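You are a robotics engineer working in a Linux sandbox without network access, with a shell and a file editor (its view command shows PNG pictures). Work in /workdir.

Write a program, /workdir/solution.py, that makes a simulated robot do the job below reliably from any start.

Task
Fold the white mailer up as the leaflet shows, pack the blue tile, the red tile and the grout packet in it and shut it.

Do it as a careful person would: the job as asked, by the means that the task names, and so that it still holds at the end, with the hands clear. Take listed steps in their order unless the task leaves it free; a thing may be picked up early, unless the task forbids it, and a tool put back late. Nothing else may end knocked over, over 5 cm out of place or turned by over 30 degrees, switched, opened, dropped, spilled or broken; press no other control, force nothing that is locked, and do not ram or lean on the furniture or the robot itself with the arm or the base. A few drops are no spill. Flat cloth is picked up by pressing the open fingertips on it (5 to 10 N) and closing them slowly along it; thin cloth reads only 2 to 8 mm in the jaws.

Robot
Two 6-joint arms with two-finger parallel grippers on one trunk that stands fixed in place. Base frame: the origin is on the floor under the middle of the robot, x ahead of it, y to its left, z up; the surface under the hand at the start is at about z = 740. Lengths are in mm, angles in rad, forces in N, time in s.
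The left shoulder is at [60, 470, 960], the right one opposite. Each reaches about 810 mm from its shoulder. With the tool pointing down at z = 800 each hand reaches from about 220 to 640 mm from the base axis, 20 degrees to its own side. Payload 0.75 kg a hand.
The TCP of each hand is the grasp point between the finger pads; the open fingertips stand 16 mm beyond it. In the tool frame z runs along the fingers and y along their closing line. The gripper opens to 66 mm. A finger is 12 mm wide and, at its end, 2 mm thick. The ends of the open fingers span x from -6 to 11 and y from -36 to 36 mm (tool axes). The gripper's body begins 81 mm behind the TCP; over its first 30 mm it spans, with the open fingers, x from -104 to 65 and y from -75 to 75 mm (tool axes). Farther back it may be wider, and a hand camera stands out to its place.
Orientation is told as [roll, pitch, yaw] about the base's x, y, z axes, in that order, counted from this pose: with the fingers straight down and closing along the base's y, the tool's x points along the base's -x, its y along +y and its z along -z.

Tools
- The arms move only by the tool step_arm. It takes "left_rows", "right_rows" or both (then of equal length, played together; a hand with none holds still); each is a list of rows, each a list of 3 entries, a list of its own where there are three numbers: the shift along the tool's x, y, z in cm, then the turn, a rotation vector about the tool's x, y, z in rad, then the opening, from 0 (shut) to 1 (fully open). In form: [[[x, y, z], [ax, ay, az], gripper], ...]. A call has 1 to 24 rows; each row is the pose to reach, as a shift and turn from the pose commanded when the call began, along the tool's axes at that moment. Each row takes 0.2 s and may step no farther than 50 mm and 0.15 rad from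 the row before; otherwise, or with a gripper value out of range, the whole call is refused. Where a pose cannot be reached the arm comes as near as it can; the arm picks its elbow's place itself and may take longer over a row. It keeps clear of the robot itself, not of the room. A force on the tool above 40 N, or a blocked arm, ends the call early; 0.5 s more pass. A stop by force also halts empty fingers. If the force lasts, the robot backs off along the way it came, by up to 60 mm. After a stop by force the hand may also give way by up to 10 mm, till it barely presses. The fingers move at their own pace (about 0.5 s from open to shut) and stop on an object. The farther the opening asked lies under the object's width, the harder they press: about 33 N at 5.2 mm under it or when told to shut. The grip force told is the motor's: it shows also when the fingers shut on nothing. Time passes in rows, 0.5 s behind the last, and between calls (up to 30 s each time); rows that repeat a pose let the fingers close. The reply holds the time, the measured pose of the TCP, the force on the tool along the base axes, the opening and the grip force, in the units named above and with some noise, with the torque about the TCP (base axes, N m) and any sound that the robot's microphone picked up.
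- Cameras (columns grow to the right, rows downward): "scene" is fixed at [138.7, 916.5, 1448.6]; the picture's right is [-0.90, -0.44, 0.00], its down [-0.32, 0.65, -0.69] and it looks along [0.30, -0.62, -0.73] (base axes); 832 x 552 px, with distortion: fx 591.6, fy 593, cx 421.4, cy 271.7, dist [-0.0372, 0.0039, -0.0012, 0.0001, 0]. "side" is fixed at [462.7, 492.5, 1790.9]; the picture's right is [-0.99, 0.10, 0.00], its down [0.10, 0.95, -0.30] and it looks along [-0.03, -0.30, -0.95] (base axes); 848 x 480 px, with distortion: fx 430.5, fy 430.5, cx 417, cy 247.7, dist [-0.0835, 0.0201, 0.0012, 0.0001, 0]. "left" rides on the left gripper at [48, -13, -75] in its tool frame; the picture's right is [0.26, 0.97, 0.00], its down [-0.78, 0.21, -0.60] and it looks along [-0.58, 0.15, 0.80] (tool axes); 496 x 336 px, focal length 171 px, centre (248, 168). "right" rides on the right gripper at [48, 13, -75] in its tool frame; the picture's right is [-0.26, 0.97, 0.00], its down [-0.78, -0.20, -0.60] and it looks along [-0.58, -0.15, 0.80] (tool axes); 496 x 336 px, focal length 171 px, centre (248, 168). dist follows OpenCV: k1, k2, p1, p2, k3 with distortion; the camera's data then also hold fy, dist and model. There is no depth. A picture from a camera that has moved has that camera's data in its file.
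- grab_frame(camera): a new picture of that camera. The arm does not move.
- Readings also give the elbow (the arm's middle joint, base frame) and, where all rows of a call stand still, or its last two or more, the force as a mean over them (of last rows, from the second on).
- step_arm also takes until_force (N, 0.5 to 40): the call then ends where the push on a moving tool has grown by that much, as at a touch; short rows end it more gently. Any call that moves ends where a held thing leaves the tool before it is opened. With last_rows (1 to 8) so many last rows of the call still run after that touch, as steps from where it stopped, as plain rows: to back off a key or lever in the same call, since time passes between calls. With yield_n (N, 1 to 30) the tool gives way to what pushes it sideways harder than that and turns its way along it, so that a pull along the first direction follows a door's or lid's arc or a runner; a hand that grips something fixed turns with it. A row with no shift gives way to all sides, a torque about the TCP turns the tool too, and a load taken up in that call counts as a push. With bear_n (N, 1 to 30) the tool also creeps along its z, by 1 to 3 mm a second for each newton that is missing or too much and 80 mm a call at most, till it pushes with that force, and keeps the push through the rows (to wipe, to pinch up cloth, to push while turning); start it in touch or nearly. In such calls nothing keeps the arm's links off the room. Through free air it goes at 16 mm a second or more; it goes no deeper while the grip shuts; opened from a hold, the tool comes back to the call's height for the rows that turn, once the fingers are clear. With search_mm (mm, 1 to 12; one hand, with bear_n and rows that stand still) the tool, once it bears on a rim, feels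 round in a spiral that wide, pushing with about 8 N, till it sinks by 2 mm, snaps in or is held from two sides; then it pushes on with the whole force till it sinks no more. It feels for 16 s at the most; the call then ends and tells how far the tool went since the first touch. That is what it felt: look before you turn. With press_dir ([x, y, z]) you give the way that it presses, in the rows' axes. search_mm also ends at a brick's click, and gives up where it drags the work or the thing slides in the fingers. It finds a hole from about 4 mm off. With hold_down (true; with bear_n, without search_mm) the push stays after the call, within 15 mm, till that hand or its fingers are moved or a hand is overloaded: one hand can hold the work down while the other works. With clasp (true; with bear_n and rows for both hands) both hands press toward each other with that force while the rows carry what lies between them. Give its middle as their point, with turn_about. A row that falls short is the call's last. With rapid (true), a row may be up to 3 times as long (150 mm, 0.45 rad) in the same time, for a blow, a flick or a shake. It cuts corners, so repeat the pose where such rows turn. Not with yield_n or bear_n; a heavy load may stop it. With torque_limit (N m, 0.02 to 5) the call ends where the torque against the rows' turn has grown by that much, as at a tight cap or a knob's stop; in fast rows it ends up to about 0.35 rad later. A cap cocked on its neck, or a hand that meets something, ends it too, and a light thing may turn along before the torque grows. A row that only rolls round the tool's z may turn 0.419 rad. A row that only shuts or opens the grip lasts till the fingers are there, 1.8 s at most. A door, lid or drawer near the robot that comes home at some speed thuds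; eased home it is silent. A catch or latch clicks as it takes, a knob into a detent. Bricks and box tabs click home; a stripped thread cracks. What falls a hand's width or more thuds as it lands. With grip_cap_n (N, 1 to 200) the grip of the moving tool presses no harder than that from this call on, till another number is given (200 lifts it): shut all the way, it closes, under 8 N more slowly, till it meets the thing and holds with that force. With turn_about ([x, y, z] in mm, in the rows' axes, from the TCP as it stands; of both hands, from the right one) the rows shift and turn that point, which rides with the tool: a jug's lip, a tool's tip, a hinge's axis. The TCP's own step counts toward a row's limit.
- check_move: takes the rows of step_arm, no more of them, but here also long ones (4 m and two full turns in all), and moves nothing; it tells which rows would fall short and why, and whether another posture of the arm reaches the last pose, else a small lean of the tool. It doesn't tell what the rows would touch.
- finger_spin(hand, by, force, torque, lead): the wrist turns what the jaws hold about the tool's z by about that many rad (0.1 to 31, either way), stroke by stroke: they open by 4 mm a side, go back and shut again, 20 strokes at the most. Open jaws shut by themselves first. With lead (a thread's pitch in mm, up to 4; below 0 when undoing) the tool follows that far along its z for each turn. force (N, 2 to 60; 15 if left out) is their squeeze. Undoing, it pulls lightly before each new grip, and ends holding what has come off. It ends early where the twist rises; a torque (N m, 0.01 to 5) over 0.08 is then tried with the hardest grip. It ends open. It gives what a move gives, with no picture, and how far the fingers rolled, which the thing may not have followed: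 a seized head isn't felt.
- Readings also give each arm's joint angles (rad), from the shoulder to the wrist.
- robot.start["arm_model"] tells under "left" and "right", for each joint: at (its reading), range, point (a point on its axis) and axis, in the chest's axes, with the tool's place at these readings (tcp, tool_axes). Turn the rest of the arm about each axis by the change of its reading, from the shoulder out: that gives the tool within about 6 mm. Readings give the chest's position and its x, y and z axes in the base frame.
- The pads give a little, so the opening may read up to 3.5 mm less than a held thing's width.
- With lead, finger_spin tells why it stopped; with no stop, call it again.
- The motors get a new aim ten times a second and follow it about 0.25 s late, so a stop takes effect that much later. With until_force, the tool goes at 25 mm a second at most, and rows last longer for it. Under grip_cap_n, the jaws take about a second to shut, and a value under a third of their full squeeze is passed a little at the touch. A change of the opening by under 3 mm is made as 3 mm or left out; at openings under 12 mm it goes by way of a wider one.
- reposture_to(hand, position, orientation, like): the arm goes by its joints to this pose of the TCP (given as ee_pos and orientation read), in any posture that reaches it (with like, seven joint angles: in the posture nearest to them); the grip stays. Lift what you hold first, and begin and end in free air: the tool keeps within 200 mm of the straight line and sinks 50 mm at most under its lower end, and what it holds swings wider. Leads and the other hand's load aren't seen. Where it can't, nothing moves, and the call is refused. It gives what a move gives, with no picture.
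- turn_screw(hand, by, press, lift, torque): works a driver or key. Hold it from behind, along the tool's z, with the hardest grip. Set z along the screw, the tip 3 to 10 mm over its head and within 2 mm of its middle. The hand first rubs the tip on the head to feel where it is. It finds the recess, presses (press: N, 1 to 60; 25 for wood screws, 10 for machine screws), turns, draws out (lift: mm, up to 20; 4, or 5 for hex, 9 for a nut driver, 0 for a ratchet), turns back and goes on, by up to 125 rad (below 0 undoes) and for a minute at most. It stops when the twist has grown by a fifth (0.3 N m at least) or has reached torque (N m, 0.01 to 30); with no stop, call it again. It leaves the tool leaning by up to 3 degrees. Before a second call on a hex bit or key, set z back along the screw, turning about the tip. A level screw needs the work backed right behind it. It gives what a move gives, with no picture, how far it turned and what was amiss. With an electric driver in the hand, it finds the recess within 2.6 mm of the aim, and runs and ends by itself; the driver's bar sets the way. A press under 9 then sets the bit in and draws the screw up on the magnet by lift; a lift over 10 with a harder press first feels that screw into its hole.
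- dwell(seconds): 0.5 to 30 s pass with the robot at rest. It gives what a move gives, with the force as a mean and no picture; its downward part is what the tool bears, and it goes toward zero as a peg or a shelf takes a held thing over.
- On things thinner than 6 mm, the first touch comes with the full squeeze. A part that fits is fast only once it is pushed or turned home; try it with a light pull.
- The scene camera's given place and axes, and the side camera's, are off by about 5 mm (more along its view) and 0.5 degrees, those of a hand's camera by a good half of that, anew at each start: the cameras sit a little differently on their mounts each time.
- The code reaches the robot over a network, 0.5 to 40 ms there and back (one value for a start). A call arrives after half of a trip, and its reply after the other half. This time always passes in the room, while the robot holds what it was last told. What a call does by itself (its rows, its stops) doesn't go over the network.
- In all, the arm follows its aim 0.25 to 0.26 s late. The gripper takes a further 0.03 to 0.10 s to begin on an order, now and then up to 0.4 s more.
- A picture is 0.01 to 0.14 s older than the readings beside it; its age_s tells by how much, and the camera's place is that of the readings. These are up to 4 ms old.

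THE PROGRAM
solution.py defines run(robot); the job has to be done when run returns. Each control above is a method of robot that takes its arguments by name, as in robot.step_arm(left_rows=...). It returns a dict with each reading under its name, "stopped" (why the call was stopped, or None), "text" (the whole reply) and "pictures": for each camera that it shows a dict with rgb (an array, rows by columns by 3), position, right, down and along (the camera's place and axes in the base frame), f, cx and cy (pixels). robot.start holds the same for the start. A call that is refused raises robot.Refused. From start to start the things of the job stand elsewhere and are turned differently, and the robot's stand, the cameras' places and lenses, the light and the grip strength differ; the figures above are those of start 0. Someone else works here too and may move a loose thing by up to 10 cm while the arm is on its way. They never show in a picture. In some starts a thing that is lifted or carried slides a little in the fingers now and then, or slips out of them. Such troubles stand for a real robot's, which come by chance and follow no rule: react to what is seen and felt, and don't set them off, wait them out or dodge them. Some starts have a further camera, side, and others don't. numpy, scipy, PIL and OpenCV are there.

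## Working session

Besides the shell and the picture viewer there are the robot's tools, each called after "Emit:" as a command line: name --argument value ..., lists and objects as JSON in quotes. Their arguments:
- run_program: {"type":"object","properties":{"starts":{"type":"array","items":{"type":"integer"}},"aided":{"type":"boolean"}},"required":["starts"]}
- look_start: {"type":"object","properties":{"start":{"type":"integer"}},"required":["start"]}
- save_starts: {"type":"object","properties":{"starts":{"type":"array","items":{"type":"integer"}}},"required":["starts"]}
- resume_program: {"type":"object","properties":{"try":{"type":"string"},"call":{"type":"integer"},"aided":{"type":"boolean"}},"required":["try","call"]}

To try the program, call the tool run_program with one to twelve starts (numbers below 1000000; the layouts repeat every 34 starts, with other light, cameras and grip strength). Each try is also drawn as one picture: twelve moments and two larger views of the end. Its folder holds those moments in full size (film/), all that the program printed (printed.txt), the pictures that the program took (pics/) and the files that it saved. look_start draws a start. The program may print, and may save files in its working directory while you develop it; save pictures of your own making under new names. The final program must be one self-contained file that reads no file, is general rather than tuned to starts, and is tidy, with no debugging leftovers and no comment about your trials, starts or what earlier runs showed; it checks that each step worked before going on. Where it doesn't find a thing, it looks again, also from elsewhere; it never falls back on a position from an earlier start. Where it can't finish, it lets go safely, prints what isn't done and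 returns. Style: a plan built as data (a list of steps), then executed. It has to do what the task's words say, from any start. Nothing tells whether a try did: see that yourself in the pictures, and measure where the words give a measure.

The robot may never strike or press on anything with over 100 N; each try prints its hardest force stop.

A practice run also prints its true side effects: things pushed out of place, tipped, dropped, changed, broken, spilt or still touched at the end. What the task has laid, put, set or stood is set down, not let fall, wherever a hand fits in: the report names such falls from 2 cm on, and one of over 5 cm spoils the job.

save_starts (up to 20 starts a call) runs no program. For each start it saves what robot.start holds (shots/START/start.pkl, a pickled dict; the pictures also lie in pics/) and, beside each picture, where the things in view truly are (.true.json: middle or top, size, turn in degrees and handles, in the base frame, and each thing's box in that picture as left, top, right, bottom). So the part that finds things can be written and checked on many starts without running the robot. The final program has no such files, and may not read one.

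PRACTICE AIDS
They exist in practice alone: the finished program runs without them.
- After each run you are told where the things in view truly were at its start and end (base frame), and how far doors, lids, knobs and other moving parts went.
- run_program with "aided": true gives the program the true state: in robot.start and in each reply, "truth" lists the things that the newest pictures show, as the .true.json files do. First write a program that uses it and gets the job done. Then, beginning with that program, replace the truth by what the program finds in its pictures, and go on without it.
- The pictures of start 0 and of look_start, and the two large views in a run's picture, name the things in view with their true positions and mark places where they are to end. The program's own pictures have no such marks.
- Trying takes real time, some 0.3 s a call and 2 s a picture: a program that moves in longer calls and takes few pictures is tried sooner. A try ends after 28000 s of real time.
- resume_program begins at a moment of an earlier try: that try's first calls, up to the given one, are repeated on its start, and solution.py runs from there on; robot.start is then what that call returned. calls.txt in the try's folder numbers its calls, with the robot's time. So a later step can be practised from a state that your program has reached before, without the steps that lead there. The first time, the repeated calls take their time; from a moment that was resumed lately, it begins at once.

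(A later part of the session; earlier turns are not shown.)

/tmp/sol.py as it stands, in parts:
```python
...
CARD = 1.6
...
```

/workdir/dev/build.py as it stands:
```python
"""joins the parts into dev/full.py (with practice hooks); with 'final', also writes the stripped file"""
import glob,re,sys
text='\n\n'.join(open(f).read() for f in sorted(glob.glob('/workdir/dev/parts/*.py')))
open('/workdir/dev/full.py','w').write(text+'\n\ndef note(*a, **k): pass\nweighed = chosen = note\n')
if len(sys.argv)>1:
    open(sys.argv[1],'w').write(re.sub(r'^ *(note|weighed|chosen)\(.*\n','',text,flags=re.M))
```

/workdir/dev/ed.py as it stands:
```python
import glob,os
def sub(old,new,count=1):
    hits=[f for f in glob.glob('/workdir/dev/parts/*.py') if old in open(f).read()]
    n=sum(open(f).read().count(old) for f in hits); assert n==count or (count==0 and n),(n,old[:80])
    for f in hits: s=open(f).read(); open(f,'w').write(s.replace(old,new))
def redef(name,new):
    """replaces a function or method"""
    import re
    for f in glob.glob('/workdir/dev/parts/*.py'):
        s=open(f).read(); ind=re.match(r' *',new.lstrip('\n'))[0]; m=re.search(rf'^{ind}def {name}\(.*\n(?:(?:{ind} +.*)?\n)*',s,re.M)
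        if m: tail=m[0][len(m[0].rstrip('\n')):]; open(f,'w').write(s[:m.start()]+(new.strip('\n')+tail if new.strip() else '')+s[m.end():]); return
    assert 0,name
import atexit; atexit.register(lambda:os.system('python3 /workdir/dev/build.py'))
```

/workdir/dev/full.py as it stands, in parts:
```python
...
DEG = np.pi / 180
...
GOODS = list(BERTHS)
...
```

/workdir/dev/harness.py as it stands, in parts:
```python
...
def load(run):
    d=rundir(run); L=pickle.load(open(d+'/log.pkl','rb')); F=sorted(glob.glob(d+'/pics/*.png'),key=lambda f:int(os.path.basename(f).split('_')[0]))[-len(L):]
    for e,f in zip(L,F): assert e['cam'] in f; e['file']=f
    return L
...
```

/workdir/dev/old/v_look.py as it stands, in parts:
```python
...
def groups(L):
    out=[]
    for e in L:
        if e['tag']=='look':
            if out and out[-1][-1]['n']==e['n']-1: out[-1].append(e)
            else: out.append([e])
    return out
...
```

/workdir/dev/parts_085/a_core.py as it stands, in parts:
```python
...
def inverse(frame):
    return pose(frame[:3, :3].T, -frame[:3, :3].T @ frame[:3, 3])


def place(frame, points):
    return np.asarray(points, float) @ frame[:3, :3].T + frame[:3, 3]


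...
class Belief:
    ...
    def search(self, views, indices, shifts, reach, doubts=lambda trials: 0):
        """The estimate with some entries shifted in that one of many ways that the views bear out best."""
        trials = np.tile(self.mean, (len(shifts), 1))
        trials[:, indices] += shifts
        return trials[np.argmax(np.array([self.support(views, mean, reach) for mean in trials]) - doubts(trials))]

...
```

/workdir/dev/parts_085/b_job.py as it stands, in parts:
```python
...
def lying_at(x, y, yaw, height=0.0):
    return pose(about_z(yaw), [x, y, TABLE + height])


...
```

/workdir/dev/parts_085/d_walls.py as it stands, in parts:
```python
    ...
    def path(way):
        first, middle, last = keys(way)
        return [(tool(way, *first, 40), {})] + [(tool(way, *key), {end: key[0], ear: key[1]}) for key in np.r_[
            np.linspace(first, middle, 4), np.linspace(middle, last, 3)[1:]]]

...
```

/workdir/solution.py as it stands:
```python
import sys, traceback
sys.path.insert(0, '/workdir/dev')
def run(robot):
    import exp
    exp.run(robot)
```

```bash
cd /workdir; python3 - <<'E'
import glob,cv2,numpy as np,os
d='runs/085_start7010/pics/'
fs=sorted(glob.glob(d+'*_scene.png'))[-12:]
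print([os.path.basename(f) for f in fs])
T=[]
for f in fs[:9]:
    im=cv2.imread(f)[150:370,250:480]
    im=cv2.resize(im,None,fx=2,fy=2,interpolation=cv2.INTER_CUBIC)
    cv2.putText(im,os.path.basename(f),(5,20),0,0.6,(0,255,255),2)
    T.append(im)
cv2.imwrite('view/z.png',np.vstack([np.hstack(T[i:i+3]) for i in (0,3,6)]))
E
```

```text
['675_scene.png', '681_scene.png', '693_scene.png', '713_scene.png', '723_scene.png', '732_scene.png', '742_scene.png', '751_scene.png', '761_scene.png', '770_scene.png', '779_scene.png', '790_scene.png']
```

View /workdir/view/z.png

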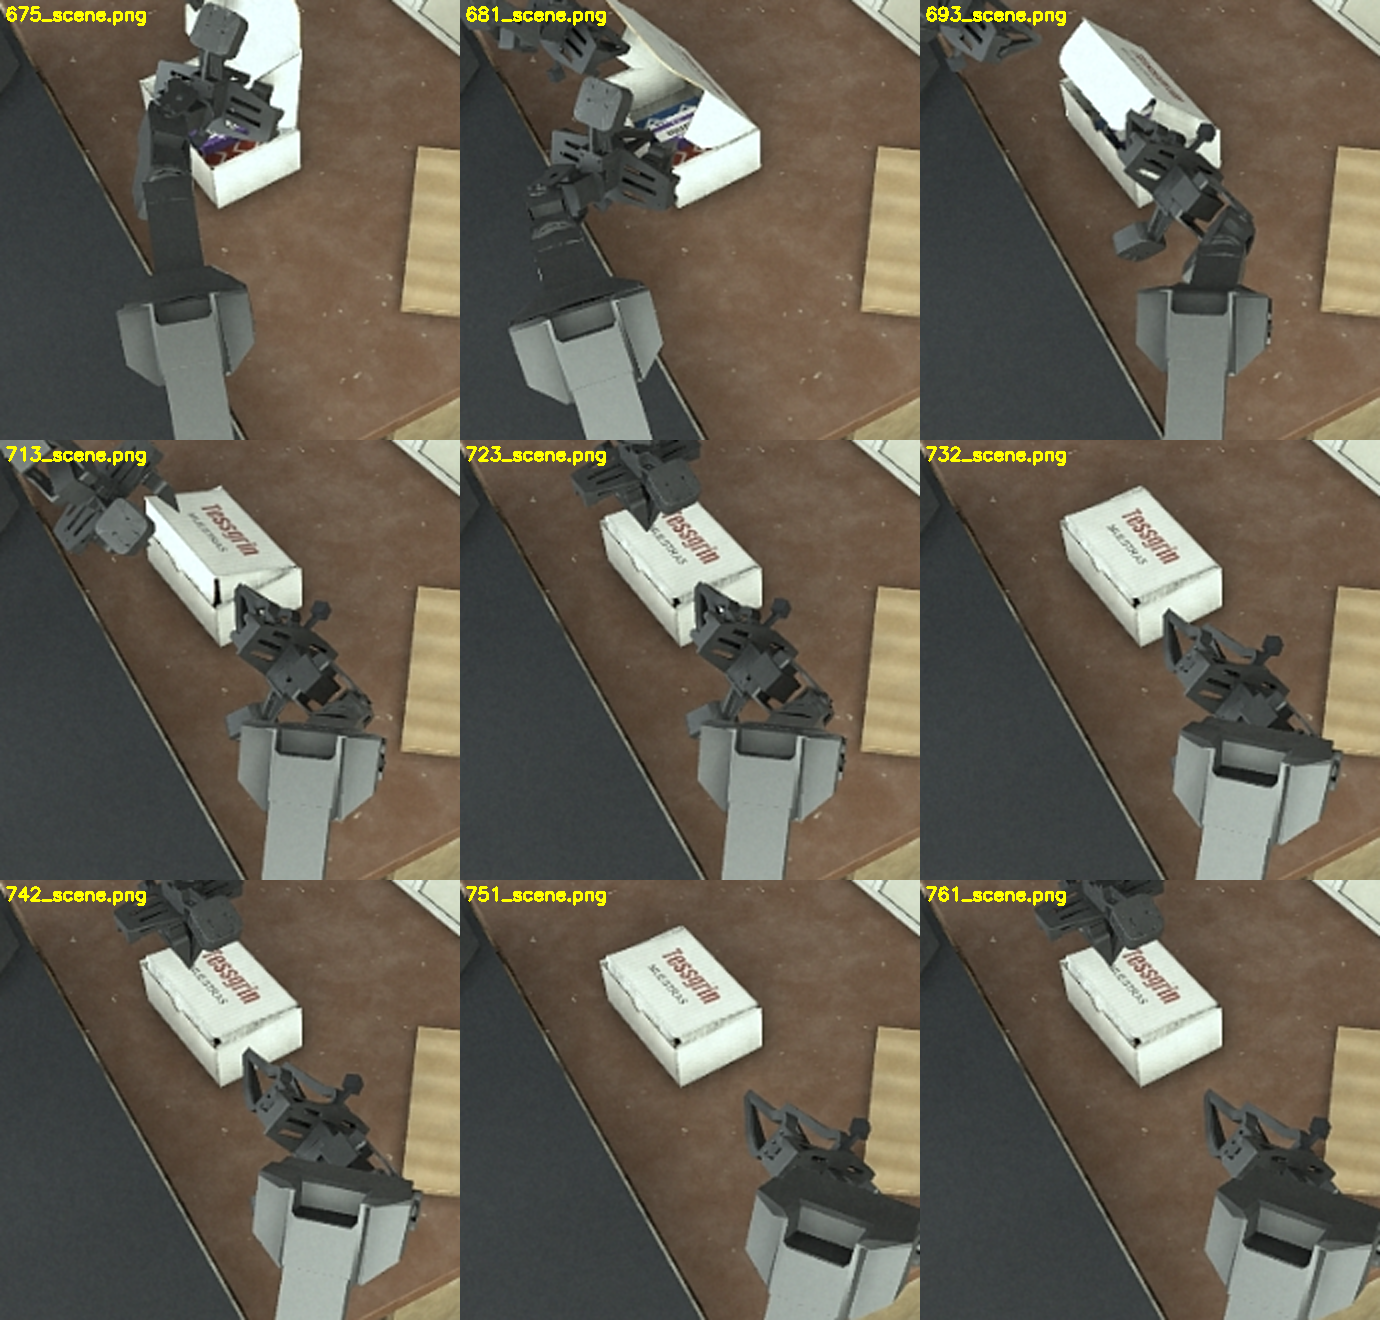

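```bash
cd /workdir/dev; cat rel.py | head -30; python3 rel.py 085:7010 440 999 | tail -40 | cut -c1-200
```

```text
# rel.py RUN:START CALL0 CALL1 : true places of the goods in the mailer's frame
from harness import *
a=sys.argv[1:]; last=None
for e in load(a[0]):
    if int(a[1])<=e['n']<=int(a[2]):
        m=e['th']['white mailer']; B=inverse(lying_at(*m['centre'][:2],m['yaw']*DEG))
        v=np.array([[*place(B,e['th'][g]['centre']),(e['th'][g]['yaw']-m['yaw'])%180-90] for g in GOODS])
        if last is None or np.abs(v-last).max()>3: print(e['n'],e['tag'][:9],' '.join(str(x.round().astype(int)) for x in v),'tilt %.0f'%m['tilt']); last=v
441 pick_up [263   0   8 -88] [275 217  17 -33] [205 265  18 -38] tilt 0
447 look [-31   5  98   0] [275 217  17 -33] [205 265  18 -38] tilt 0
455 set_down [-29   6  10   0] [275 217  17 -33] [205 265  18 -38] tilt 0
494 slid_by [-29   6  10   0] [259   1  52 -88] [205 265  18 -38] tilt 0
499 set_down [-29   6  10   0] [260   1   8 -88] [205 265  18 -38] tilt 0
510 look [-29   6  10   0] [ 31   2 101   0] [205 265  18 -38] tilt 0
518 set_down [-29   6  10   0] [33 -1 10  0] [206 265  18 -38] tilt 0
530 slid_by [-29   6  10   0] [33 -1 10  0] [262   3  53 -88] tilt 0
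535 set_down [-29   6  10   0] [33 -1 10  0] [264   3   9 -88] tilt 0
547 look [-29   6  10   0] [33 -1 10  0] [  3   3 104   0] tilt 0
555 set_down [-29   6  10   0] [33 -1 10  0] [ 1  3 27  1] tilt 0
602 look [-28   3  10  -1] [35 -6 10 -2] [ 3 -2 27 -2] tilt 0
```

```bash
cd /workdir/dev; cat parts/f_pack.py
```

```text
# ----------------------------------------------------------------- packing

GRIP_FORCE = {"blue tile": 28, "red tile": 28, "grout packet": 12}
GRASPS = [(spin, lean, roll) for roll in both_ways(0, 8, 11) for lean in both_ways(0, 12, 24, 30, 36, 42, 48, 56)
          for spin in (1, -1)]


def grasp(spin, lean, roll):
    """The tool's pose in a thing's frame, when it holds the thing across its width."""
    cant = turn(roll * DEG * U)
    height = 4 + 5 * abs(np.sin(lean * DEG)) + 25 * abs(np.sin(roll * DEG))
    return hand_pose(np.eye(4), height * W, cant @ slant(lean, U), cant @ (spin * V))


def berth(job, name):
    return job.belief.base() @ pose(about_z(90 * DEG), BERTHS[name])


def lies_in_box(job, name):
    """Whether a thing lies in the box, clear of where the wings and the tuck come down."""
    return all(covers(job.belief.base() @ pose(None, 5 * V), (168, 122), corner)
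               for corner in place(job.things[name], block(name)))


def packed(job, name):
    return name in job.stowed


def reaches(job, hand, tool, opening, points):
    rows = job.rig.posture(hand, [raised(tool, 45), tool])[0]
    return rows is not None and all(job.rig.gap(hand, q, opening, points) > 2 for q in rows)


def grips(job, hand, name, frame, ways):
    """Those of some ways of gripping a thing for which a hand has room at a place."""
    points = job.obstacles(without=[name, "board", "floor"])
    return [way for way in ways if reaches(job, hand, frame @ grasp(*way), SIZES[name][1], points)]


def check_grip(job, hand, name):
    if abs(job.rig.arms[hand].width - SIZES[name][1] + 1) > 6:
        raise Slip(f"the {name} is not in the {hand} hand")


def pick_up(job, hand, name, way):
    """Lifts a thing, and tells whether it was still where it had been seen."""
    rig, first = job.rig, job.things[name]
    job.go(hand, raised(first, 45) @ grasp(*way), OPEN, 2, [first @ grasp(*way)])
    if not sight(job, name, [rig.view(hand)]):
        return find_things(job, name)
    if np.abs(place(first, block(name)) - place(job.things[name], block(name))).max() > 15:
        return False
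    tool = job.things[name] @ grasp(*way)
    rig.move(hand, [raised(tool, 25), tool], speed=10, rest=1)
    rig.grip(hand, 0, grip_cap_n=GRIP_FORCE[name])
    note(job, "gripped", hand)
    del job.things[name]
    check_grip(job, hand, name)
    rig.arms[hand].load = inverse(grasp(*way)), SIZES[name]
    rig.move(hand, raised(tool, 45), speed=12)
    return True


def slid_by(job, hand, name):
    """How far a thing has slid along its length in the fingers."""
    held = job.rig.tool(hand) @ job.rig.arms[hand].load[0]
    frame, shown = fit_thing(name, [job.rig.view(hand, load=False)], [held])
    note(job, f"held {shown:.2f} {(inverse(held) @ frame)[:2, 3]}", hand, thing=(name, frame))
    along, across = (inverse(held) @ frame)[:2, 3]
    return along if shown > 0.3 and abs(across) < 5 and abs(along) > 3 else 0.0


def set_down(job, hand, name, way, goal, drop):
    """Takes a held thing over the place that a function gives, and lowers it by so much until it stands."""
    rig = job.rig
    for _ in range(4):
        job.go(hand, raised(goal(), drop) @ grasp(*way), 0, 2, [goal() @ grasp(*way)])
        rig.settle(hand)
        check_grip(job, hand, name)
        if in_mailer(job, goal()[:2, 3]) and job.look(hand, *rig.fixed) > 15:
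            continue
        tool = goal() @ pose(None, -slid_by(job, hand, name) * U) @ grasp(*way)
        rig.move(hand, [raised(tool, drop), raised(tool, 6)], speed=14)
        rig.move(hand, raised(tool, -1.5), speed=4, rest=1)
        note(job, "down", hand)
        if rig.miss(hand)[2] > -9:
            rig.arms[hand].load, job.last_seen[name] = None, goal()
            rig.grip(hand, SIZES[name][1] + 6)
            rig.move(hand, raised(tool, drop), speed=20, rest=1, grip_cap_n=200)
            return sight(job, name, [rig.view(hand)])
        rig.move(hand, raised(tool, drop), speed=14)
    raise Failure(f"the {name} does not go down")


def carry(job, hand, name, ways, goal, drop):
    job.park(OTHER[hand])
    way = job.roomiest(hand, ways, lambda way: [(raised(goal(), h) @ grasp(*way), {}) for h in (drop, 0)],
                       SIZES[name][1] + 4, ["floor", *SIZES], enough=5)
    if pick_up(job, hand, name, way):
        set_down(job, hand, name, way, goal, drop)


def draw_nearer(job, name):
    """Hooks the shut fingers over the far edge of a thing and draws it nearer, or else takes the box out of the way."""
    rig, frame, points = job.rig, job.things[name], job.obstacles(without=[name, "board"])
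    away = unit(np.r_[frame[:2, 3] - [330, 0], 0])
    for veer, tilt, hand, spin in product(both_ways(0, 35), (0, 20, 30, 40, 50, 60, 68), SIDES, (1, -1)):
        radial = unit(np.r_[frame[:2, 3] - rig.arms[hand].shoulder[:2], 0])
        outward = about_z(veer * DEG) @ unit(away + radial)
        reach = np.min(np.divide(SIZES[name], 2) / np.maximum(np.abs(outward @ frame[:3, :3]), 1e-6))
        tool = hand_pose(np.eye(4), place(frame, SIZES[name][2] * W) + reach * outward, slant(tilt, radial),
                         spin * np.cross(W, radial), TIP + [7 * spin, 0, -11])
        shift = pose(None, -45 * outward)
        if reaches(job, hand, tool, 0, points) and reaches(job, hand, shift @ tool, 0, points):
            job.park(OTHER[hand])
            job.go(hand, raised(tool, 45), 0, 0, [tool])
            rig.move(hand, pose(None, 5 * outward) @ tool, speed=10)
            rig.move(hand, [shift @ tool, raised(shift @ tool, 45)], speed=6)
            note(job, "drawn", hand, hand)
            return find_things(job, name)
    if job.work_place == SIDE_PLACE:
        raise Failure(f"the {name} is out of reach")
    job.work_place = SIDE_PLACE
    return slide_mailer(job)


def relay(job, name, onward):
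    """Brings a thing to a free place from which the left hand can take it in one of some ways."""
    points = job.obstacles(without=[name])
    spots = [lying_at(x, y, yaw * DEG) for y in (*both_ways(0, 30, 60, 80, 100), 115, -130, -160)
             for x in (350, 380, 320, 410, 295, 440) for yaw in both_ways(90, 120, 60, 150)]
    spots = [spot for spot in spots
             if box_distance(place(inverse(spot), points), np.zeros(3), np.array([SIZES[name][0] / 2, 36, 300])) > 12]
    for hand in SIDES:
        picks = grips(job, hand, name, job.things[name], GRASPS)[:4]
        for spot in spots:
            if (puts := grips(job, hand, name, spot, picks)) and grips(job, "left", name, spot, onward):
                return carry(job, hand, name, puts, spot.copy, 45)
    draw_nearer(job, name)


def pack(job, name):
    """Brings a thing into the box with the left hand, by way of the right one if it lies too far off."""
    find_things(job, *(other for other in GOODS if not packed(job, other)))
    for _ in range(8):
        if name not in job.things:
            find_things(job, name)
        if lies_in_box(job, name):
            job.stowed[name], job.work_place = inverse(job.belief.base()) @ job.things.pop(name), BOX_PLACE
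            return
        walls = job.obstacles(without=["floor", *SIZES])
        onward = [way for way in product((1, -1), both_ways(0, 10, 20), (0,))
                  if reaches(job, "left", berth(job, name) @ grasp(*way), 54, walls)]
        for _ in range(2):
            job.things[name] = job.things[name] @ pose(about_z(np.pi))
            if ways := grips(job, "left", name, job.things[name], onward):
                carry(job, "left", name, ways, partial(berth, job, name), 90 - BERTHS[name][2])
                break
        else:
            relay(job, name, onward)
```

```bash
cd /workdir/dev; grep -n "BERTHS =\|SIZES =\|^HALF_\|^HEIGHT\|^CARD\|HALF_WIDTH.*=" -A1 parts/*.py | cut -c1-200 | head -20; python3 - <<'E'
from harness import *
import glob,re
for d in sorted(glob.glob('../runs/0[78][0-9]_start*')):
    r,s=re.search(r'(\d+)_start(\d+)',d).groups()
    if int(r)<76: continue
    try: L=load(f'{r}:{s}')
    except Exception as ex: continue
    rows=[]
    for e in L:
        if not all(g in e['th'] for g in GOODS): continue
        m=e['th']['white mailer']; B=inverse(lying_at(*m['centre'][:2],m['yaw']*DEG))
        v=np.array([[*place(B,e['th'][g]['centre']),(e['th'][g]['yaw']-m['yaw'])%180-90] for g in GOODS])
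        if np.abs(v[:,:2]).max()<60 and v[:,2].max()<32: rows.append(v)
    if rows: print(r,s,' '.join(str(x[[0,1,3]].round().astype(int)) for x in rows[0]),'->',' '.join(str(x[[0,1,3]].round().astype(int)) for x in rows[min(8,len(rows)-1)]))
E
```

```text
parts/a_core.py:356:CARD = 1.6
parts/a_core.py:357:HALF_LENGTH, HALF_WIDTH, HEIGHT = 95.75, 61.0, 68.0
parts/a_core.py-358-EAR_HINGE = 93.4
--
parts/a_core.py:688:SIZES = {"blue tile": (100, 50, 16), "red tile": (100, 50, 16), "grout packet": (70, 45, 18), "board": (140, 260, 9)}
parts/a_core.py:689:BERTHS = {"blue tile": (-31, 3, CARD), "red tile": (31, 3, CARD), "grout packet": (0, 3, CARD + 16)}
parts/a_core.py-690-COLOURED = {"blue tile": 0.8, "red tile": 0.8, "grout packet": 0.35}
076 1023 [-30   2   0] [33  2 -1] [0 2 0] -> [-30   2   0] [33  3 -1] [0 2 0]
076 1029 [-32   2   0] [32  4  0] [0 1 0] -> [-32   2   0] [32  4  1] [0 1 0]
076 1035 [-31   4   0] [32  5  0] [-1  1  0] -> [-30   4   0] [33  5  0] [0 1 0]
076 1038 [-32   1   0] [32  3  0] [1 1 0] -> [-31   1   0] [32  4 -1] [2 1 0]
076 1039 [-31   3   0] [32  1  0] [1 4 0] -> [-31   4   1] [32  1  0] [1 4 0]
076 1042 [-31   3   0] [31  4  0] [0 2 0] -> [-31   3   0] [31  4  0] [0 2 1]
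076 1043 [-31   0   1] [30  3  0] [ 0 -1  0] -> [-31   0   1] [30  2  1] [ 1 -2  0]
076 1044 [-32   1   0] [30  2 -1] [1 2 0] -> [-32   1   1] [30  2  0] [1 2 0]
080 3065 [-33   5   1] [29  0  1] [1 4 0] -> [-33   5   0] [29  0  0] [1 4 0]
080 3093 [-33   3   0] [31  2  0] [1 5 0] -> [-33   2   1] [31  3  1] [1 5 1]
081 4095 [-31   2   0] [31  3  0] [2 2 0] -> [-31   1   0] [31  3  0] [2 2 0]
081 4096 [-31   1   1] [31  3  0] [2 3 0] -> [-31   2   0] [31  3  0] [2 3 0]
081 4100 [-31   1   1] [32  2  1] [0 1 3] -> [-31   0   0] [33  1  1] [0 0 2]
081 4106 [-32   2  -1] [31 -1  0] [0 3 0] -> [-32   1  -1] [30 -2  1] [0 2 0]
081 4110 [-33   1   1] [30  4  0] [-1  4  1] -> [-33   0   1] [30  4  1] [-1  3  1]
081 4111 [-31   1   1] [32  2  0] [-1  3  1] -> [-31   1   0] [31  2 -1] [-2  3  0]
081 4112 [-31   0   0] [31  4  1] [0 4 1] -> [-31  -1   0] [31  4  1] [0 3 1]
082 3061 [-31  -1   0] [32  3  0] [0 4 1] -> [-31   0   1] [32  2  0] [-1  4  1]
082 3062 [-26  -2  -1] [33  1  0] [ 5  5 -1] -> [-26  -2   0] [34  1  1] [5 6 0]
082 5101 [-31  -1   0] [31  3  1] [-1 -2  0] -> [-31  -1   0] [32  1  0] [ 0 -3  0]
082 5102 [-31   2   0] [32  0  1] [-1 -2  0] -> [-31   3   0] [32  1  1] [-1 -1  0]
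082 5103 [-30   1   0] [31  2  1] [2 3 0] -> [-31   1   0] [31  2  0] [1 3 0]
082 5105 [-34   1   0] [29  0  0] [1 0 0] -> [-34   3   0] [30  1  0] [1 1 0]
082 5106 [-33   4   0] [30  5  0] [0 1 1] -> [-33   4   0] [30  4  0] [0 0 1]
084 5101 [-31  -1   0] [32  3  0] [ 0 -2  0] -> [-31  -1   0] [32  1  0] [ 0 -3 -1]
085 5107 [-32  -3   0] [30  1  0] [1 5 0] -> [-33  -2   0] [30  1 -1] [1 5 0]
085 6003 [-31   1   0] [32  3  1] [-1  1  0] -> [-32   0   0] [31  3  1] [-2  1  0]
085 7004 [-32   4   1] [33  3  0] [0 3 0] -> [-32   4   1] [33  4  0] [1 4 0]
085 7010 [-29   6   0] [33 -1  0] [1 3 1] -> [-29   6   0] [33 -1  0] [1 3 1]
085 7012 [-32   3   0] [31  6  0] [1 3 0] -> [-32   2   1] [31  6  1] [0 3 1]
085 7013 [-31   1   0] [32  3  0] [2 3 0] -> [-31   0   1] [31  4  0] [2 3 0]
085 7014 [-31   7  -1] [31  1  0] [0 3 0] -> [-32   7  -1] [30  2  0] [-1  4  0]
085 7025 [-29   2   0] [33  6  0] [2 2 0] -> [-29   3   0] [33  6  0] [2 3 0]
085 7029 [-31   0   0] [31 -2  0] [1 1 0] -> [-31   0  -1] [31 -2  0] [1 1 0]
085 7031 [-31   1   0] [31  3  1] [0 2 0] -> [-31   2   0] [32  3  0] [0 2 0]
085 7032 [-30   3   0] [31  3 -1] [0 4 0] -> [-30   3   0] [31  3  0] [1 4 0]
085 7033 [-29   2   1] [35  5  0] [3 5 0] -> [-29   3   0] [35  5  0] [3 5 0]
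```

```bash
cd /workdir/dev; cat > /tmp/e.py <<'E'
from ed import *
sub('BERTHS = {"blue tile": (-31, 3, CARD), "red tile": (31, 3, CARD), "grout packet": (0, 3, CARD + 16)}',
    'BERTHS = {"blue tile": (-31, 4, CARD), "red tile": (31, 4, CARD), "grout packet": (0, 4, CARD + 16)}')
E
PYTHONPATH=. python3 /tmp/e.py; python3 build.py /tmp/sol.py; python3 lint.py; awk 'length>120' /tmp/sol.py | wc -l; wc -l /tmp/sol.py; grep -n "note(\|weighed(\|chosen(\|truth\|open(\|TUNE\|print(" /tmp/sol.py | head -20
```

```text
unused def run 2610
0
2618 /tmp/sol.py
2595:            print(f"Could not {step.purpose}: {trouble}")
2607:    print("Not done:", "; ".join(later.purpose for later in PLAN[PLAN.index(step):-1] or [step]))
```

```bash
cd /workdir/dev; timeout 300 python3 dry.py "(10,11,)" 2>&1 | tail -8 | cut -c1-200
```

```text
10 t=741 (18s) !shove [ -6. -35.]
11 t=746 (21s) 
```

```bash
cd /workdir/dev; python3 build.py /workdir/solution.py; cp /workdir/solution.py solution_086.py; cp -r parts parts_086; python3 -c "
import sys; sys.path.insert(0,'/workdir'); import solution; print(solution.run)"
```

```text
<function run at 0x7f4cb7371d00>
```

Emit:
run_program --starts '[8000,8001,8002,8003,8004,8005,8006,8007,8008,8009,8010,8011]'

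```text
start 8000: the program ran to its end; ended at 875 s after 546 calls; force stops 0; side effects: none; picture: runs/086_start8000/film.png
truly, at the start (base frame, mm): white mailer middle [378.0, 314.0, 741.0], turned -69.0 degrees; blue tile middle [502.0, -40.0, 757.0], turned 83.0 degrees; white mailer inside top [381.0, 315.0, 742.0], turned -69.0 degrees; red tile middle [418.0, -27.0, 757.0], turned 83.0 degrees; grout packet middle [335.0, -13.0, 758.0], turned 78.0 degrees; white mailer back wall middle [466.0, 348.0, 741.0], turned to -0.0 degrees (shut 90.0, open 0.0); white mailer front wall middle [289.0, 279.0, 741.0], turned to 0.0 degrees (shut 90.0, open 0.0); white mailer right outer wall middle [425.0, 192.0, 741.0], turned to 0.0 degrees (shut 90.0, open 0.0); white mailer right back ear middle [508.0, 235.0, 741.0], turned to 0.0 degrees (shut 90.0, open 0.0); white mailer left outer wall middle [331.0, 435.0, 741.0], turned to -0.0 degrees (shut 90.0, open 0.0); white mailer right front ear middle [334.0, 167.0, 741.0], turned to -0.0 degrees (shut 90.0, open 0.0); white mailer right wall top middle [438.0, 159.0, 741.0], turned to 0.0 degrees (shut 90.0, open 0.0); white mailer left back ear middle [421.0, 460.0, 741.0], turned to 0.0 degrees (shut 90.0, open 0.0); white mailer left front ear middle [247.0, 392.0, 741.0], turned to -0.0 degrees (shut 90.0, open 0.0); white mailer left wall top middle [317.0, 469.0, 741.0], turned to 0.0 degrees (shut 90.0, open 0.0); white mailer lid middle [554.0, 382.0, 741.0], turned to 0.0 degrees (shut 90.0, open 0.0)
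truly, at the end (base frame, mm): white mailer left inner wall middle [363.0, 360.0, 776.0], turned to 92.3 degrees (shut 90.0, open 0.0); white mailer lid middle [363.0, 268.0, 807.0], turned to 90.8 degrees (shut 90.0, open 0.0); white mailer front wall middle [302.0, 268.0, 775.0], turned to 89.2 degrees (shut 90.0, open 0.0); white mailer tuck flap middle [304.0, 268.0, 774.0], turned to 88.8 degrees (shut 90.0, open 0.0); white mailer back wall middle [424.0, 268.0, 775.0], turned to 91.1 degrees (shut 90.0, open 0.0); sample board middle [414.0, -54.0, 744.0], turned 82.0 degrees; white mailer right wall top middle [364.0, 175.0, 809.0], turned to 87.7 degrees (shut 90.0, open 0.0); white mailer right lid wing middle [363.0, 180.0, 781.0], turned to 88.6 degrees (shut 90.0, open 0.0); white mailer right inner wall middle [364.0, 177.0, 776.0], turned to 92.2 degrees (shut 90.0, open 0.0); white mailer right outer wall middle [364.0, 172.0, 775.0], turned to 89.6 degrees (shut 90.0, open 0.0)
truly, parts that move: white mailer back wall turns from 90 (shut) to 0 (open) degrees: -0 at the start, -0 to 91.4 on the way, 91.1 at the end; white mailer front wall turns from 90 (shut) to 0 (open) degrees: 0 at the start, 0 to 91.7 on the way, 89.2 at the end; white mailer right outer wall turns from 90 (shut) to 0 (open) degrees: 0 at the start, -1.8 to 90.3 on the way, 89.6 at the end; white mailer right back ear turns from 90 (shut) to 0 (open) degrees: 0 at the start, 0 to 144.5 on the way, 89.5 at the end; white mailer left outer wall turns from 90 (shut) to 0 (open) degrees: -0 at the start, -0 to 108.1 on the way, 89.6 at the end; white mailer right front ear turns from 90 (shut) to 0 (open) degrees: -0 at the start, -0 to 146.3 on the way, 89.6 at the end; white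 mailer right wall top turns from 90 (shut) to 0 (open) degrees: 0 at the start, -0.2 to 100.9 on the way, 87.7 at the end; white mailer left back ear turns from 90 (shut) to 0 (open) degrees: 0 at the start, 0 to 143.7 on the way, 89.6 at the end

start 8001: the program ran to its end; ended at 830 s after 507 calls; force stops 0; side effects: none; picture: runs/086_start8001/film.png
truly, at the start (base frame, mm): white mailer middle [293.0, 261.0, 741.0], turned -84.0 degrees; blue tile middle [443.0, -162.0, 757.0], turned 53.0 degrees; white mailer inside top [297.0, 261.0, 742.0], turned -84.0 degrees; red tile middle [376.0, -109.0, 757.0], turned 53.0 degrees; grout packet middle [310.0, -56.0, 758.0], turned 48.0 degrees; sample board middle [376.0, -109.0, 744.0], turned 51.0 degrees; white mailer back wall middle [388.0, 271.0, 741.0], turned to -0.0 degrees (shut 90.0, open 0.0); white mailer right back ear middle [399.0, 151.0, 741.0], turned to 0.0 degrees (shut 90.0, open 0.0); white mailer right outer wall middle [307.0, 131.0, 741.0], turned to 0.0 degrees (shut 90.0, open 0.0); white mailer right inner wall middle [315.0, 60.0, 741.0], turned to 0.0 degrees (shut 90.0, open 0.0); white mailer right wall top middle [311.0, 95.0, 741.0], turned to 0.0 degrees (shut 90.0, open 0.0); white mailer lid middle [481.0, 281.0, 741.0], turned to 0.0 degrees (shut 90.0, open 0.0); white mailer right lid wing middle [495.0, 169.0, 741.0], turned to 0.0 degrees (shut 90.0, open 0.0); white mailer front wall middle [199.0, 250.0, 741.0], turned to 0.0 degrees (shut 90.0, open 0.0); white mailer right front ear middle [214.0, 130.0, 741.0], turned to -0.0 degrees (shut 90.0, open 0.0); white mailer left back ear middle [373.0, 391.0, 741.0], turned to 0.0 degrees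 (shut 90.0, open 0.0)
truly, at the end (base frame, mm): white mailer left wall top middle [355.0, 363.0, 809.0], turned to 88.1 degrees (shut 90.0, open 0.0); white mailer left outer wall middle [355.0, 366.0, 775.0], turned to 89.6 degrees (shut 90.0, open 0.0); white mailer left lid wing middle [355.0, 358.0, 781.0], turned to 88.4 degrees (shut 90.0, open 0.0); white mailer left inner wall middle [355.0, 361.0, 776.0], turned to 92.0 degrees (shut 90.0, open 0.0); sample board middle [376.0, -110.0, 744.0], turned 52.0 degrees; white mailer lid middle [357.0, 270.0, 807.0], turned to 90.8 degrees (shut 90.0, open 0.0); white mailer front wall middle [296.0, 268.0, 775.0], turned to 89.2 degrees (shut 90.0, open 0.0); white mailer tuck flap middle [298.0, 268.0, 774.0], turned to 88.8 degrees (shut 90.0, open 0.0); white mailer back wall middle [418.0, 271.0, 775.0], turned to 91.1 degrees (shut 90.0, open 0.0); white mailer right wall top middle [359.0, 176.0, 809.0], turned to 90.0 degrees (shut 90.0, open 0.0); white mailer right inner wall middle [359.0, 179.0, 776.0], turned to 89.4 degrees (shut 90.0, open 0.0)
truly, parts that move: white mailer back wall turns from 90 (shut) to 0 (open) degrees: -0 at the start, -0 to 91.7 on the way, 91.1 at the end; white mailer right back ear turns from 90 (shut) to 0 (open) degrees: 0 at the start, 0 to 144.1 on the way, 89.5 at the end; white mailer right outer wall turns from 90 (shut) to 0 (open) degrees: 0 at the start, -2.5 to 90.3 on the way, 89.6 at the end; white mailer right inner wall turns from 90 (shut) to 0 (open) degrees: 0 at the start, 0 to 109 on the way, 89.4 at the end; white mailer right wall top turns from 90 (shut) to 0 (open) degrees: 0 at the start, -0.2 to 91 on the way, 90 at the end; white mailer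 lid turns from 90 (shut) to 0 (open) degrees: 0 at the start, -78.9 to 90.9 on the way, 90.8 at the end; white mailer right lid wing turns from 90 (shut) to 0 (open) degrees: 0 at the start, 0 to 93.1 on the way, 89.2 at the end; white mailer front wall turns from 90 (shut) to 0 (open) degrees: 0 at the start, 0 to 91.7 on the way, 89.2 at the end

start 8002: the program ran to its end; ended at 801 s after 485 calls; force stops 0; side effects: none; picture: runs/086_start8002/film.png
truly, at the start (base frame, mm): white mailer middle [372.0, 329.0, 741.0], turned -92.0 degrees; blue tile middle [476.0, 3.0, 757.0], turned 140.0 degrees; white mailer inside top [376.0, 329.0, 742.0], turned -92.0 degrees; red tile middle [419.0, -60.0, 757.0], turned 140.0 degrees; grout packet middle [361.0, -123.0, 758.0], turned 135.0 degrees; sample board middle [419.0, -60.0, 744.0], turned 138.0 degrees; white mailer right inner wall middle [366.0, 127.0, 741.0], turned to 0.0 degrees (shut 90.0, open 0.0); white mailer right outer wall middle [368.0, 199.0, 741.0], turned to 0.0 degrees (shut 90.0, open 0.0); white mailer right wall top middle [367.0, 163.0, 741.0], turned to 0.0 degrees (shut 90.0, open 0.0); white mailer right front ear middle [275.0, 212.0, 741.0], turned to -0.0 degrees (shut 90.0, open 0.0); white mailer front wall middle [278.0, 332.0, 741.0], turned to 0.0 degrees (shut 90.0, open 0.0); white mailer right back ear middle [462.0, 205.0, 741.0], turned to 0.0 degrees (shut 90.0, open 0.0); white mailer back wall middle [468.0, 326.0, 741.0], turned to -0.0 degrees (shut 90.0, open 0.0); white mailer left front ear middle [283.0, 453.0, 741.0], turned to -0.0 degrees (shut 90.0, open 0.0); white mailer left outer wall middle [377.0, 459.0, 741.0],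 turned to -0.0 degrees (shut 90.0, open 0.0); white mailer right lid wing middle [559.0, 210.0, 741.0], turned to 0.0 degrees (shut 90.0, open 0.0)
truly, at the end (base frame, mm): white mailer left wall top middle [366.0, 367.0, 809.0], turned to 88.1 degrees (shut 90.0, open 0.0); white mailer left front ear middle [332.0, 367.0, 774.0], turned to 89.5 degrees (shut 90.0, open 0.0); white mailer left outer wall middle [366.0, 369.0, 775.0], turned to 89.6 degrees (shut 90.0, open 0.0); white mailer left lid wing middle [365.0, 361.0, 781.0], turned to 88.7 degrees (shut 90.0, open 0.0); white mailer left inner wall middle [366.0, 364.0, 776.0], turned to 91.7 degrees (shut 90.0, open 0.0); white mailer lid middle [363.0, 273.0, 807.0], turned to 90.8 degrees (shut 90.0, open 0.0); white mailer front wall middle [302.0, 275.0, 775.0], turned to 89.2 degrees (shut 90.0, open 0.0); white mailer tuck flap middle [304.0, 275.0, 774.0], turned to 88.8 degrees (shut 90.0, open 0.0); white mailer back wall middle [424.0, 271.0, 775.0], turned to 91.1 degrees (shut 90.0, open 0.0); sample board middle [419.0, -60.0, 744.0], turned 138.0 degrees; white mailer right wall top middle [361.0, 179.0, 809.0], turned to 87.8 degrees (shut 90.0, open 0.0); white mailer right inner wall middle [361.0, 182.0, 776.0], turned to 91.5 degrees (shut 90.0, open 0.0); white mailer right outer wall middle [360.0, 177.0, 775.0], turned to 89.6 degrees (shut 90.0, open 0.0)
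truly, parts that move: white mailer right inner wall turns from 90 (shut) to 0 (open) degrees: 0 at the start, -0.1 to 104.2 on the way, 91.5 at the end; white mailer right outer wall turns from 90 (shut) to 0 (open) degrees: 0 at the start, -2.4 to 90.3 on the way, 89.6 at the end; white mailer right wall top turns from 90 (shut) to 0 (open) degrees: 0 at the start, -0.2 to 91.1 on the way, 87.8 at the end; white mailer right front ear turns from 90 (shut) to 0 (open) degrees: -0 at the start, -0 to 144.9 on the way, 89.5 at the end; white mailer front wall turns from 90 (shut) to 0 (open) degrees: 0 at the start, -0.5 to 91.7 on the way, 89.2 at the end; white mailer right back ear turns from 90 (shut) to 0 (open) degrees: 0 at the start, 0 to 144.4 on the way, 89.5 at the end; white mailer back wall turns from 90 (shut) to 0 (open) degrees: -0 at the start, -0 to 91.1 on the way, 91.1 at the end; white mailer left front ear turns from 90 (shut) to 0 (open) degrees: -0 at the start, -0 to 144.1 on the way, 89.5 at the end

start 8003: the program ran to its end; ended at 912 s after 535 calls; force stops 0; side effects: none; picture: runs/086_start8003/film.png
truly, at the start (base frame, mm): white mailer middle [366.0, 317.0, 741.0], turned -58.0 degrees; blue tile middle [605.0, -189.0, 757.0], turned 49.0 degrees; white mailer inside top [370.0, 319.0, 742.0], turned -58.0 degrees; red tile middle [543.0, -131.0, 757.0], turned 49.0 degrees; grout packet middle [480.0, -74.0, 758.0], turned 44.0 degrees; white mailer right outer wall middle [435.0, 207.0, 741.0], turned to 0.0 degrees (shut 90.0, open 0.0); white mailer back wall middle [447.0, 367.0, 741.0], turned to -0.0 degrees (shut 90.0, open 0.0); white mailer front wall middle [286.0, 267.0, 741.0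], turned to 0.0 degrees (shut 90.0, open 0.0); white mailer right back ear middle [509.0, 264.0, 741.0], turned to 0.0 degrees (shut 90.0, open 0.0); white mailer right wall top middle [454.0, 176.0, 741.0], turned to 0.0 degrees (shut 90.0, open 0.0); white mailer right front ear middle [351.0, 165.0, 741.0], turned to -0.0 degrees (shut 90.0, open 0.0); white mailer right inner wall middle [473.0, 145.0, 741.0], turned to 0.0 degrees (shut 90.0, open 0.0); white mailer left outer wall middle [297.0, 427.0, 741.0], turned to -0.0 degrees (shut 90.0, open 0.0); white mailer left back ear middle [382.0, 469.0, 741.0], turned to 0.0 degrees (shut 90.0, open 0.0); white mailer left front ear middle [223.0, 370.0, 741.0], turned to -0.0 degrees (shut 90.0, open 0.0); white mailer lid middle [526.0, 417.0, 741.0], turned to 0.0 degrees (shut 90.0, open 0.0)
truly, at the end (base frame, mm): white mailer left wall top middle [372.0, 369.0, 809.0], turned to 89.0 degrees (shut 90.0, open 0.0); white mailer left outer wall middle [372.0, 371.0, 775.0], turned to 89.6 degrees (shut 90.0, open 0.0); white mailer left inner wall middle [372.0, 366.0, 776.0], turned to 90.8 degrees (shut 90.0, open 0.0); white mailer lid middle [369.0, 275.0, 807.0], turned to 90.8 degrees (shut 90.0, open 0.0); white mailer front wall middle [307.0, 277.0, 775.0], turned to 89.2 degrees (shut 90.0, open 0.0); sample board middle [543.0, -132.0, 744.0], turned 47.0 degrees; white mailer right wall top middle [366.0, 182.0, 809.0], turned to 88.1 degrees (shut 90.0, open 0.0); white mailer right lid wing middle [366.0, 188.0, 781.0], turned to 89.2 degrees (shut 90.0, open 0.0); white mailer right inner wall middle [366.0, 185.0, 776.0], turned to 91.3 degrees (shut 90.0, open 0.0); white mailer right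 outer wall middle [366.0, 179.0, 775.0], turned to 89.6 degrees (shut 90.0, open 0.0)
truly, parts that move: white mailer right outer wall turns from 90 (shut) to 0 (open) degrees: 0 at the start, -2.5 to 90.3 on the way, 89.6 at the end; white mailer back wall turns from 90 (shut) to 0 (open) degrees: -0 at the start, -0.1 to 91.1 on the way, 91.1 at the end; white mailer front wall turns from 90 (shut) to 0 (open) degrees: 0 at the start, 0 to 91.7 on the way, 89.2 at the end; white mailer right back ear turns from 90 (shut) to 0 (open) degrees: 0 at the start, 0 to 142.2 on the way, 89.5 at the end; white mailer right wall top turns from 90 (shut) to 0 (open) degrees: 0 at the start, -0.3 to 100.9 on the way, 88.1 at the end; white mailer right front ear turns from 90 (shut) to 0 (open) degrees: -0 at the start, -0 to 145.3 on the way, 89.5 at the end; white mailer right inner wall turns from 90 (shut) to 0 (open) degrees: 0 at the start, 0 to 104.4 on the way, 91.3 at the end; white mailer left outer wall turns from 90 (shut) to 0 (open) degrees: -0 at the start, -0 to 109.6 on the way, 89.6 at the end
Could not press the lid shut: it did not come out as it should

start 8004: the program ran to its end; ended at 866 s after 519 calls; force stops 0; side effects: none; picture: runs/086_start8004/film.png
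truly, at the start (base frame, mm): white mailer middle [372.0, 258.0, 741.0], turned -103.0 degrees; blue tile middle [470.0, -43.0, 757.0], turned 172.0 degrees; white mailer inside top [376.0, 258.0, 742.0], turned -103.0 degrees; red tile middle [456.0, -127.0, 757.0], turned 172.0 degrees; grout packet middle [442.0, -211.0, 758.0], turned 167.0 degrees; white mailer back wall middle [465.0, 237.0, 741.0], turned to -0.0 degrees (shut 90.0, open 0.0); sample board middle [456.0, -127.0, 744.0], turned 170.0 degrees; white mailer front wall middle [280.0, 280.0, 741.0], turned to 0.0 degrees (shut 90.0, open 0.0); white mailer left outer wall middle [402.0, 385.0, 741.0], turned to -0.0 degrees (shut 90.0, open 0.0); white mailer left back ear middle [491.0, 354.0, 741.0], turned to 0.0 degrees (shut 90.0, open 0.0); white mailer right outer wall middle [342.0, 132.0, 741.0], turned to 0.0 degrees (shut 90.0, open 0.0); white mailer left front ear middle [309.0, 398.0, 741.0], turned to -0.0 degrees (shut 90.0, open 0.0); white mailer left wall top middle [410.0, 420.0, 741.0], turned to 0.0 degrees (shut 90.0, open 0.0); white mailer right inner wall middle [325.0, 62.0, 741.0], turned to 0.0 degrees (shut 90.0, open 0.0); white mailer right back ear middle [435.0, 119.0, 741.0], turned to 0.0 degrees (shut 90.0, open 0.0); white mailer right front ear middle [253.0, 163.0, 741.0], turned to -0.0 degrees (shut 90.0, open 0.0)
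truly, at the end (base frame, mm): white mailer left wall top middle [364.0, 364.0, 809.0], turned to 88.4 degrees (shut 90.0, open 0.0); white mailer left outer wall middle [364.0, 366.0, 775.0], turned to 89.6 degrees (shut 90.0, open 0.0); white mailer left lid wing middle [363.0, 358.0, 781.0], turned to 89.2 degrees (shut 90.0, open 0.0); white mailer left inner wall middle [364.0, 361.0, 776.0], turned to 91.0 degrees (shut 90.0, open 0.0); white mailer lid middle [364.0, 270.0, 807.0], turned to 90.8 degrees (shut 90.0, open 0.0); sample board middle [456.0, -127.0, 744.0], turned 170.0 degrees; white mailer front wall middle [303.0, 270.0, 775.0], turned to 89.2 degrees (shut 90.0, open 0.0); white mailer tuck flap middle [305.0, 270.0, 774.0], turned to 88.8 degrees (shut 90.0, open 0.0); white mailer back wall middle [424.0, 270.0, 775.0], turned to 91.1 degrees (shut 90.0, open 0.0); white mailer right wall top middle [364.0, 176.0, 809.0], turned to 88.0 degrees (shut 90.0, open 0.0); white mailer right inner wall middle [364.0, 179.0, 776.0], turned to 91.4 degrees (shut 90.0, open 0.0)
truly, parts that move: white mailer back wall turns from 90 (shut) to 0 (open) degrees: -0 at the start, -0.2 to 91.2 on the way, 91.1 at the end; white mailer front wall turns from 90 (shut) to 0 (open) degrees: 0 at the start, -0.2 to 91.7 on the way, 89.2 at the end; white mailer left outer wall turns from 90 (shut) to 0 (open) degrees: -0 at the start, -0 to 103 on the way, 89.6 at the end; white mailer left back ear turns from 90 (shut) to 0 (open) degrees: 0 at the start, 0 to 144.6 on the way, 89.6 at the end; white mailer right outer wall turns from 90 (shut) to 0 (open) degrees: 0 at the start, -1.9 to 90.3 on the way, 89.6 at the end; white mailer left front ear turns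 from 90 (shut) to 0 (open) degrees: -0 at the start, -0 to 144.4 on the way, 89.6 at the end; white mailer left wall top turns from 90 (shut) to 0 (open) degrees: 0 at the start, -0.5 to 102.8 on the way, 88.4 at the end; white mailer right inner wall turns from 90 (shut) to 0 (open) degrees: 0 at the start, 0 to 103.6 on the way, 91.4 at the end

start 8005: the program ran to its end; ended at 851 s after 517 calls; force stops 0; side effects: none; picture: runs/086_start8005/film.png
truly, at the start (base frame, mm): white mailer middle [339.0, 361.0, 741.0], turned -125.0 degrees; blue tile middle [596.0, 39.0, 757.0], turned 126.0 degrees; white mailer inside top [342.0, 358.0, 742.0], turned -125.0 degrees; red tile middle [525.0, -9.0, 757.0], turned 126.0 degrees; grout packet middle [455.0, -56.0, 758.0], turned 121.0 degrees; white mailer back wall middle [417.0, 306.0, 741.0], turned to -0.0 degrees (shut 90.0, open 0.0); white mailer left back ear middle [485.0, 406.0, 741.0], turned to 0.0 degrees (shut 90.0, open 0.0); white mailer left outer wall middle [413.0, 467.0, 741.0], turned to -0.0 degrees (shut 90.0, open 0.0); white mailer front wall middle [262.0, 415.0, 741.0], turned to 0.0 degrees (shut 90.0, open 0.0); white mailer right back ear middle [347.0, 208.0, 741.0], turned to 0.0 degrees (shut 90.0, open 0.0); white mailer right outer wall middle [265.0, 254.0, 741.0], turned to 0.0 degrees (shut 90.0, open 0.0); white mailer lid middle [494.0, 253.0, 741.0], turned to 0.0 degrees (shut 90.0, open 0.0); white mailer left wall top middle [434.0, 497.0, 741.0], turned to 0.0 degrees (shut 90.0, open 0.0); white mailer left front ear middle [331.0, 513.0, 741.0], turned to -0.0 degrees (shut 90.0, open 0.0); white mailer right wall top middle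 [244.0, 224.0, 741.0], turned to 0.0 degrees (shut 90.0, open 0.0); white mailer left lid wing middle [560.0, 345.0, 741.0], turned to 0.0 degrees (shut 90.0, open 0.0)
truly, at the end (base frame, mm): white mailer left wall top middle [361.0, 361.0, 809.0], turned to 87.7 degrees (shut 90.0, open 0.0); white mailer left outer wall middle [361.0, 363.0, 775.0], turned to 89.6 degrees (shut 90.0, open 0.0); white mailer left lid wing middle [361.0, 356.0, 781.0], turned to 88.4 degrees (shut 90.0, open 0.0); white mailer left inner wall middle [361.0, 359.0, 776.0], turned to 92.5 degrees (shut 90.0, open 0.0); white mailer lid middle [361.0, 267.0, 807.0], turned to 90.8 degrees (shut 90.0, open 0.0); white mailer front wall middle [300.0, 267.0, 775.0], turned to 89.2 degrees (shut 90.0, open 0.0); white mailer tuck flap middle [302.0, 267.0, 774.0], turned to 88.8 degrees (shut 90.0, open 0.0); white mailer back wall middle [422.0, 268.0, 775.0], turned to 91.1 degrees (shut 90.0, open 0.0); white mailer right wall top middle [362.0, 174.0, 809.0], turned to 88.6 degrees (shut 90.0, open 0.0); white mailer right lid wing middle [361.0, 180.0, 781.0], turned to 89.2 degrees (shut 90.0, open 0.0); white mailer right outer wall middle [362.0, 171.0, 775.0], turned to 89.6 degrees (shut 90.0, open 0.0); sample board middle [525.0, -9.0, 744.0], turned 124.0 degrees
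truly, parts that move: white mailer back wall turns from 90 (shut) to 0 (open) degrees: -0 at the start, -0.1 to 91.1 on the way, 91.1 at the end; white mailer left back ear turns from 90 (shut) to 0 (open) degrees: 0 at the start, 0 to 145.1 on the way, 89.6 at the end; white mailer left outer wall turns from 90 (shut) to 0 (open) degrees: -0 at the start, -0 to 109.9 on the way, 89.6 at the end; white mailer front wall turns from 90 (shut) to 0 (open) degrees: 0 at the start, 0 to 91.7 on the way, 89.2 at the end; white mailer right back ear turns from 90 (shut) to 0 (open) degrees: 0 at the start, 0 to 145 on the way, 89.5 at the end; white mailer right outer wall turns from 90 (shut) to 0 (open) degrees: 0 at the start, -2.2 to 90.3 on the way, 89.6 at the end; white mailer lid turns from 90 (shut) to 0 (open) degrees: 0 at the start, -79.6 to 90.9 on the way, 90.8 at the end; white mailer left wall top turns from 90 (shut) to 0 (open) degrees: 0 at the start, -1 to 103.7 on the way, 87.7 at the end

start 8006: the program ran to its end; ended at 872 s after 544 calls; force stops 0; side effects: none; picture: runs/086_start8006/film.png
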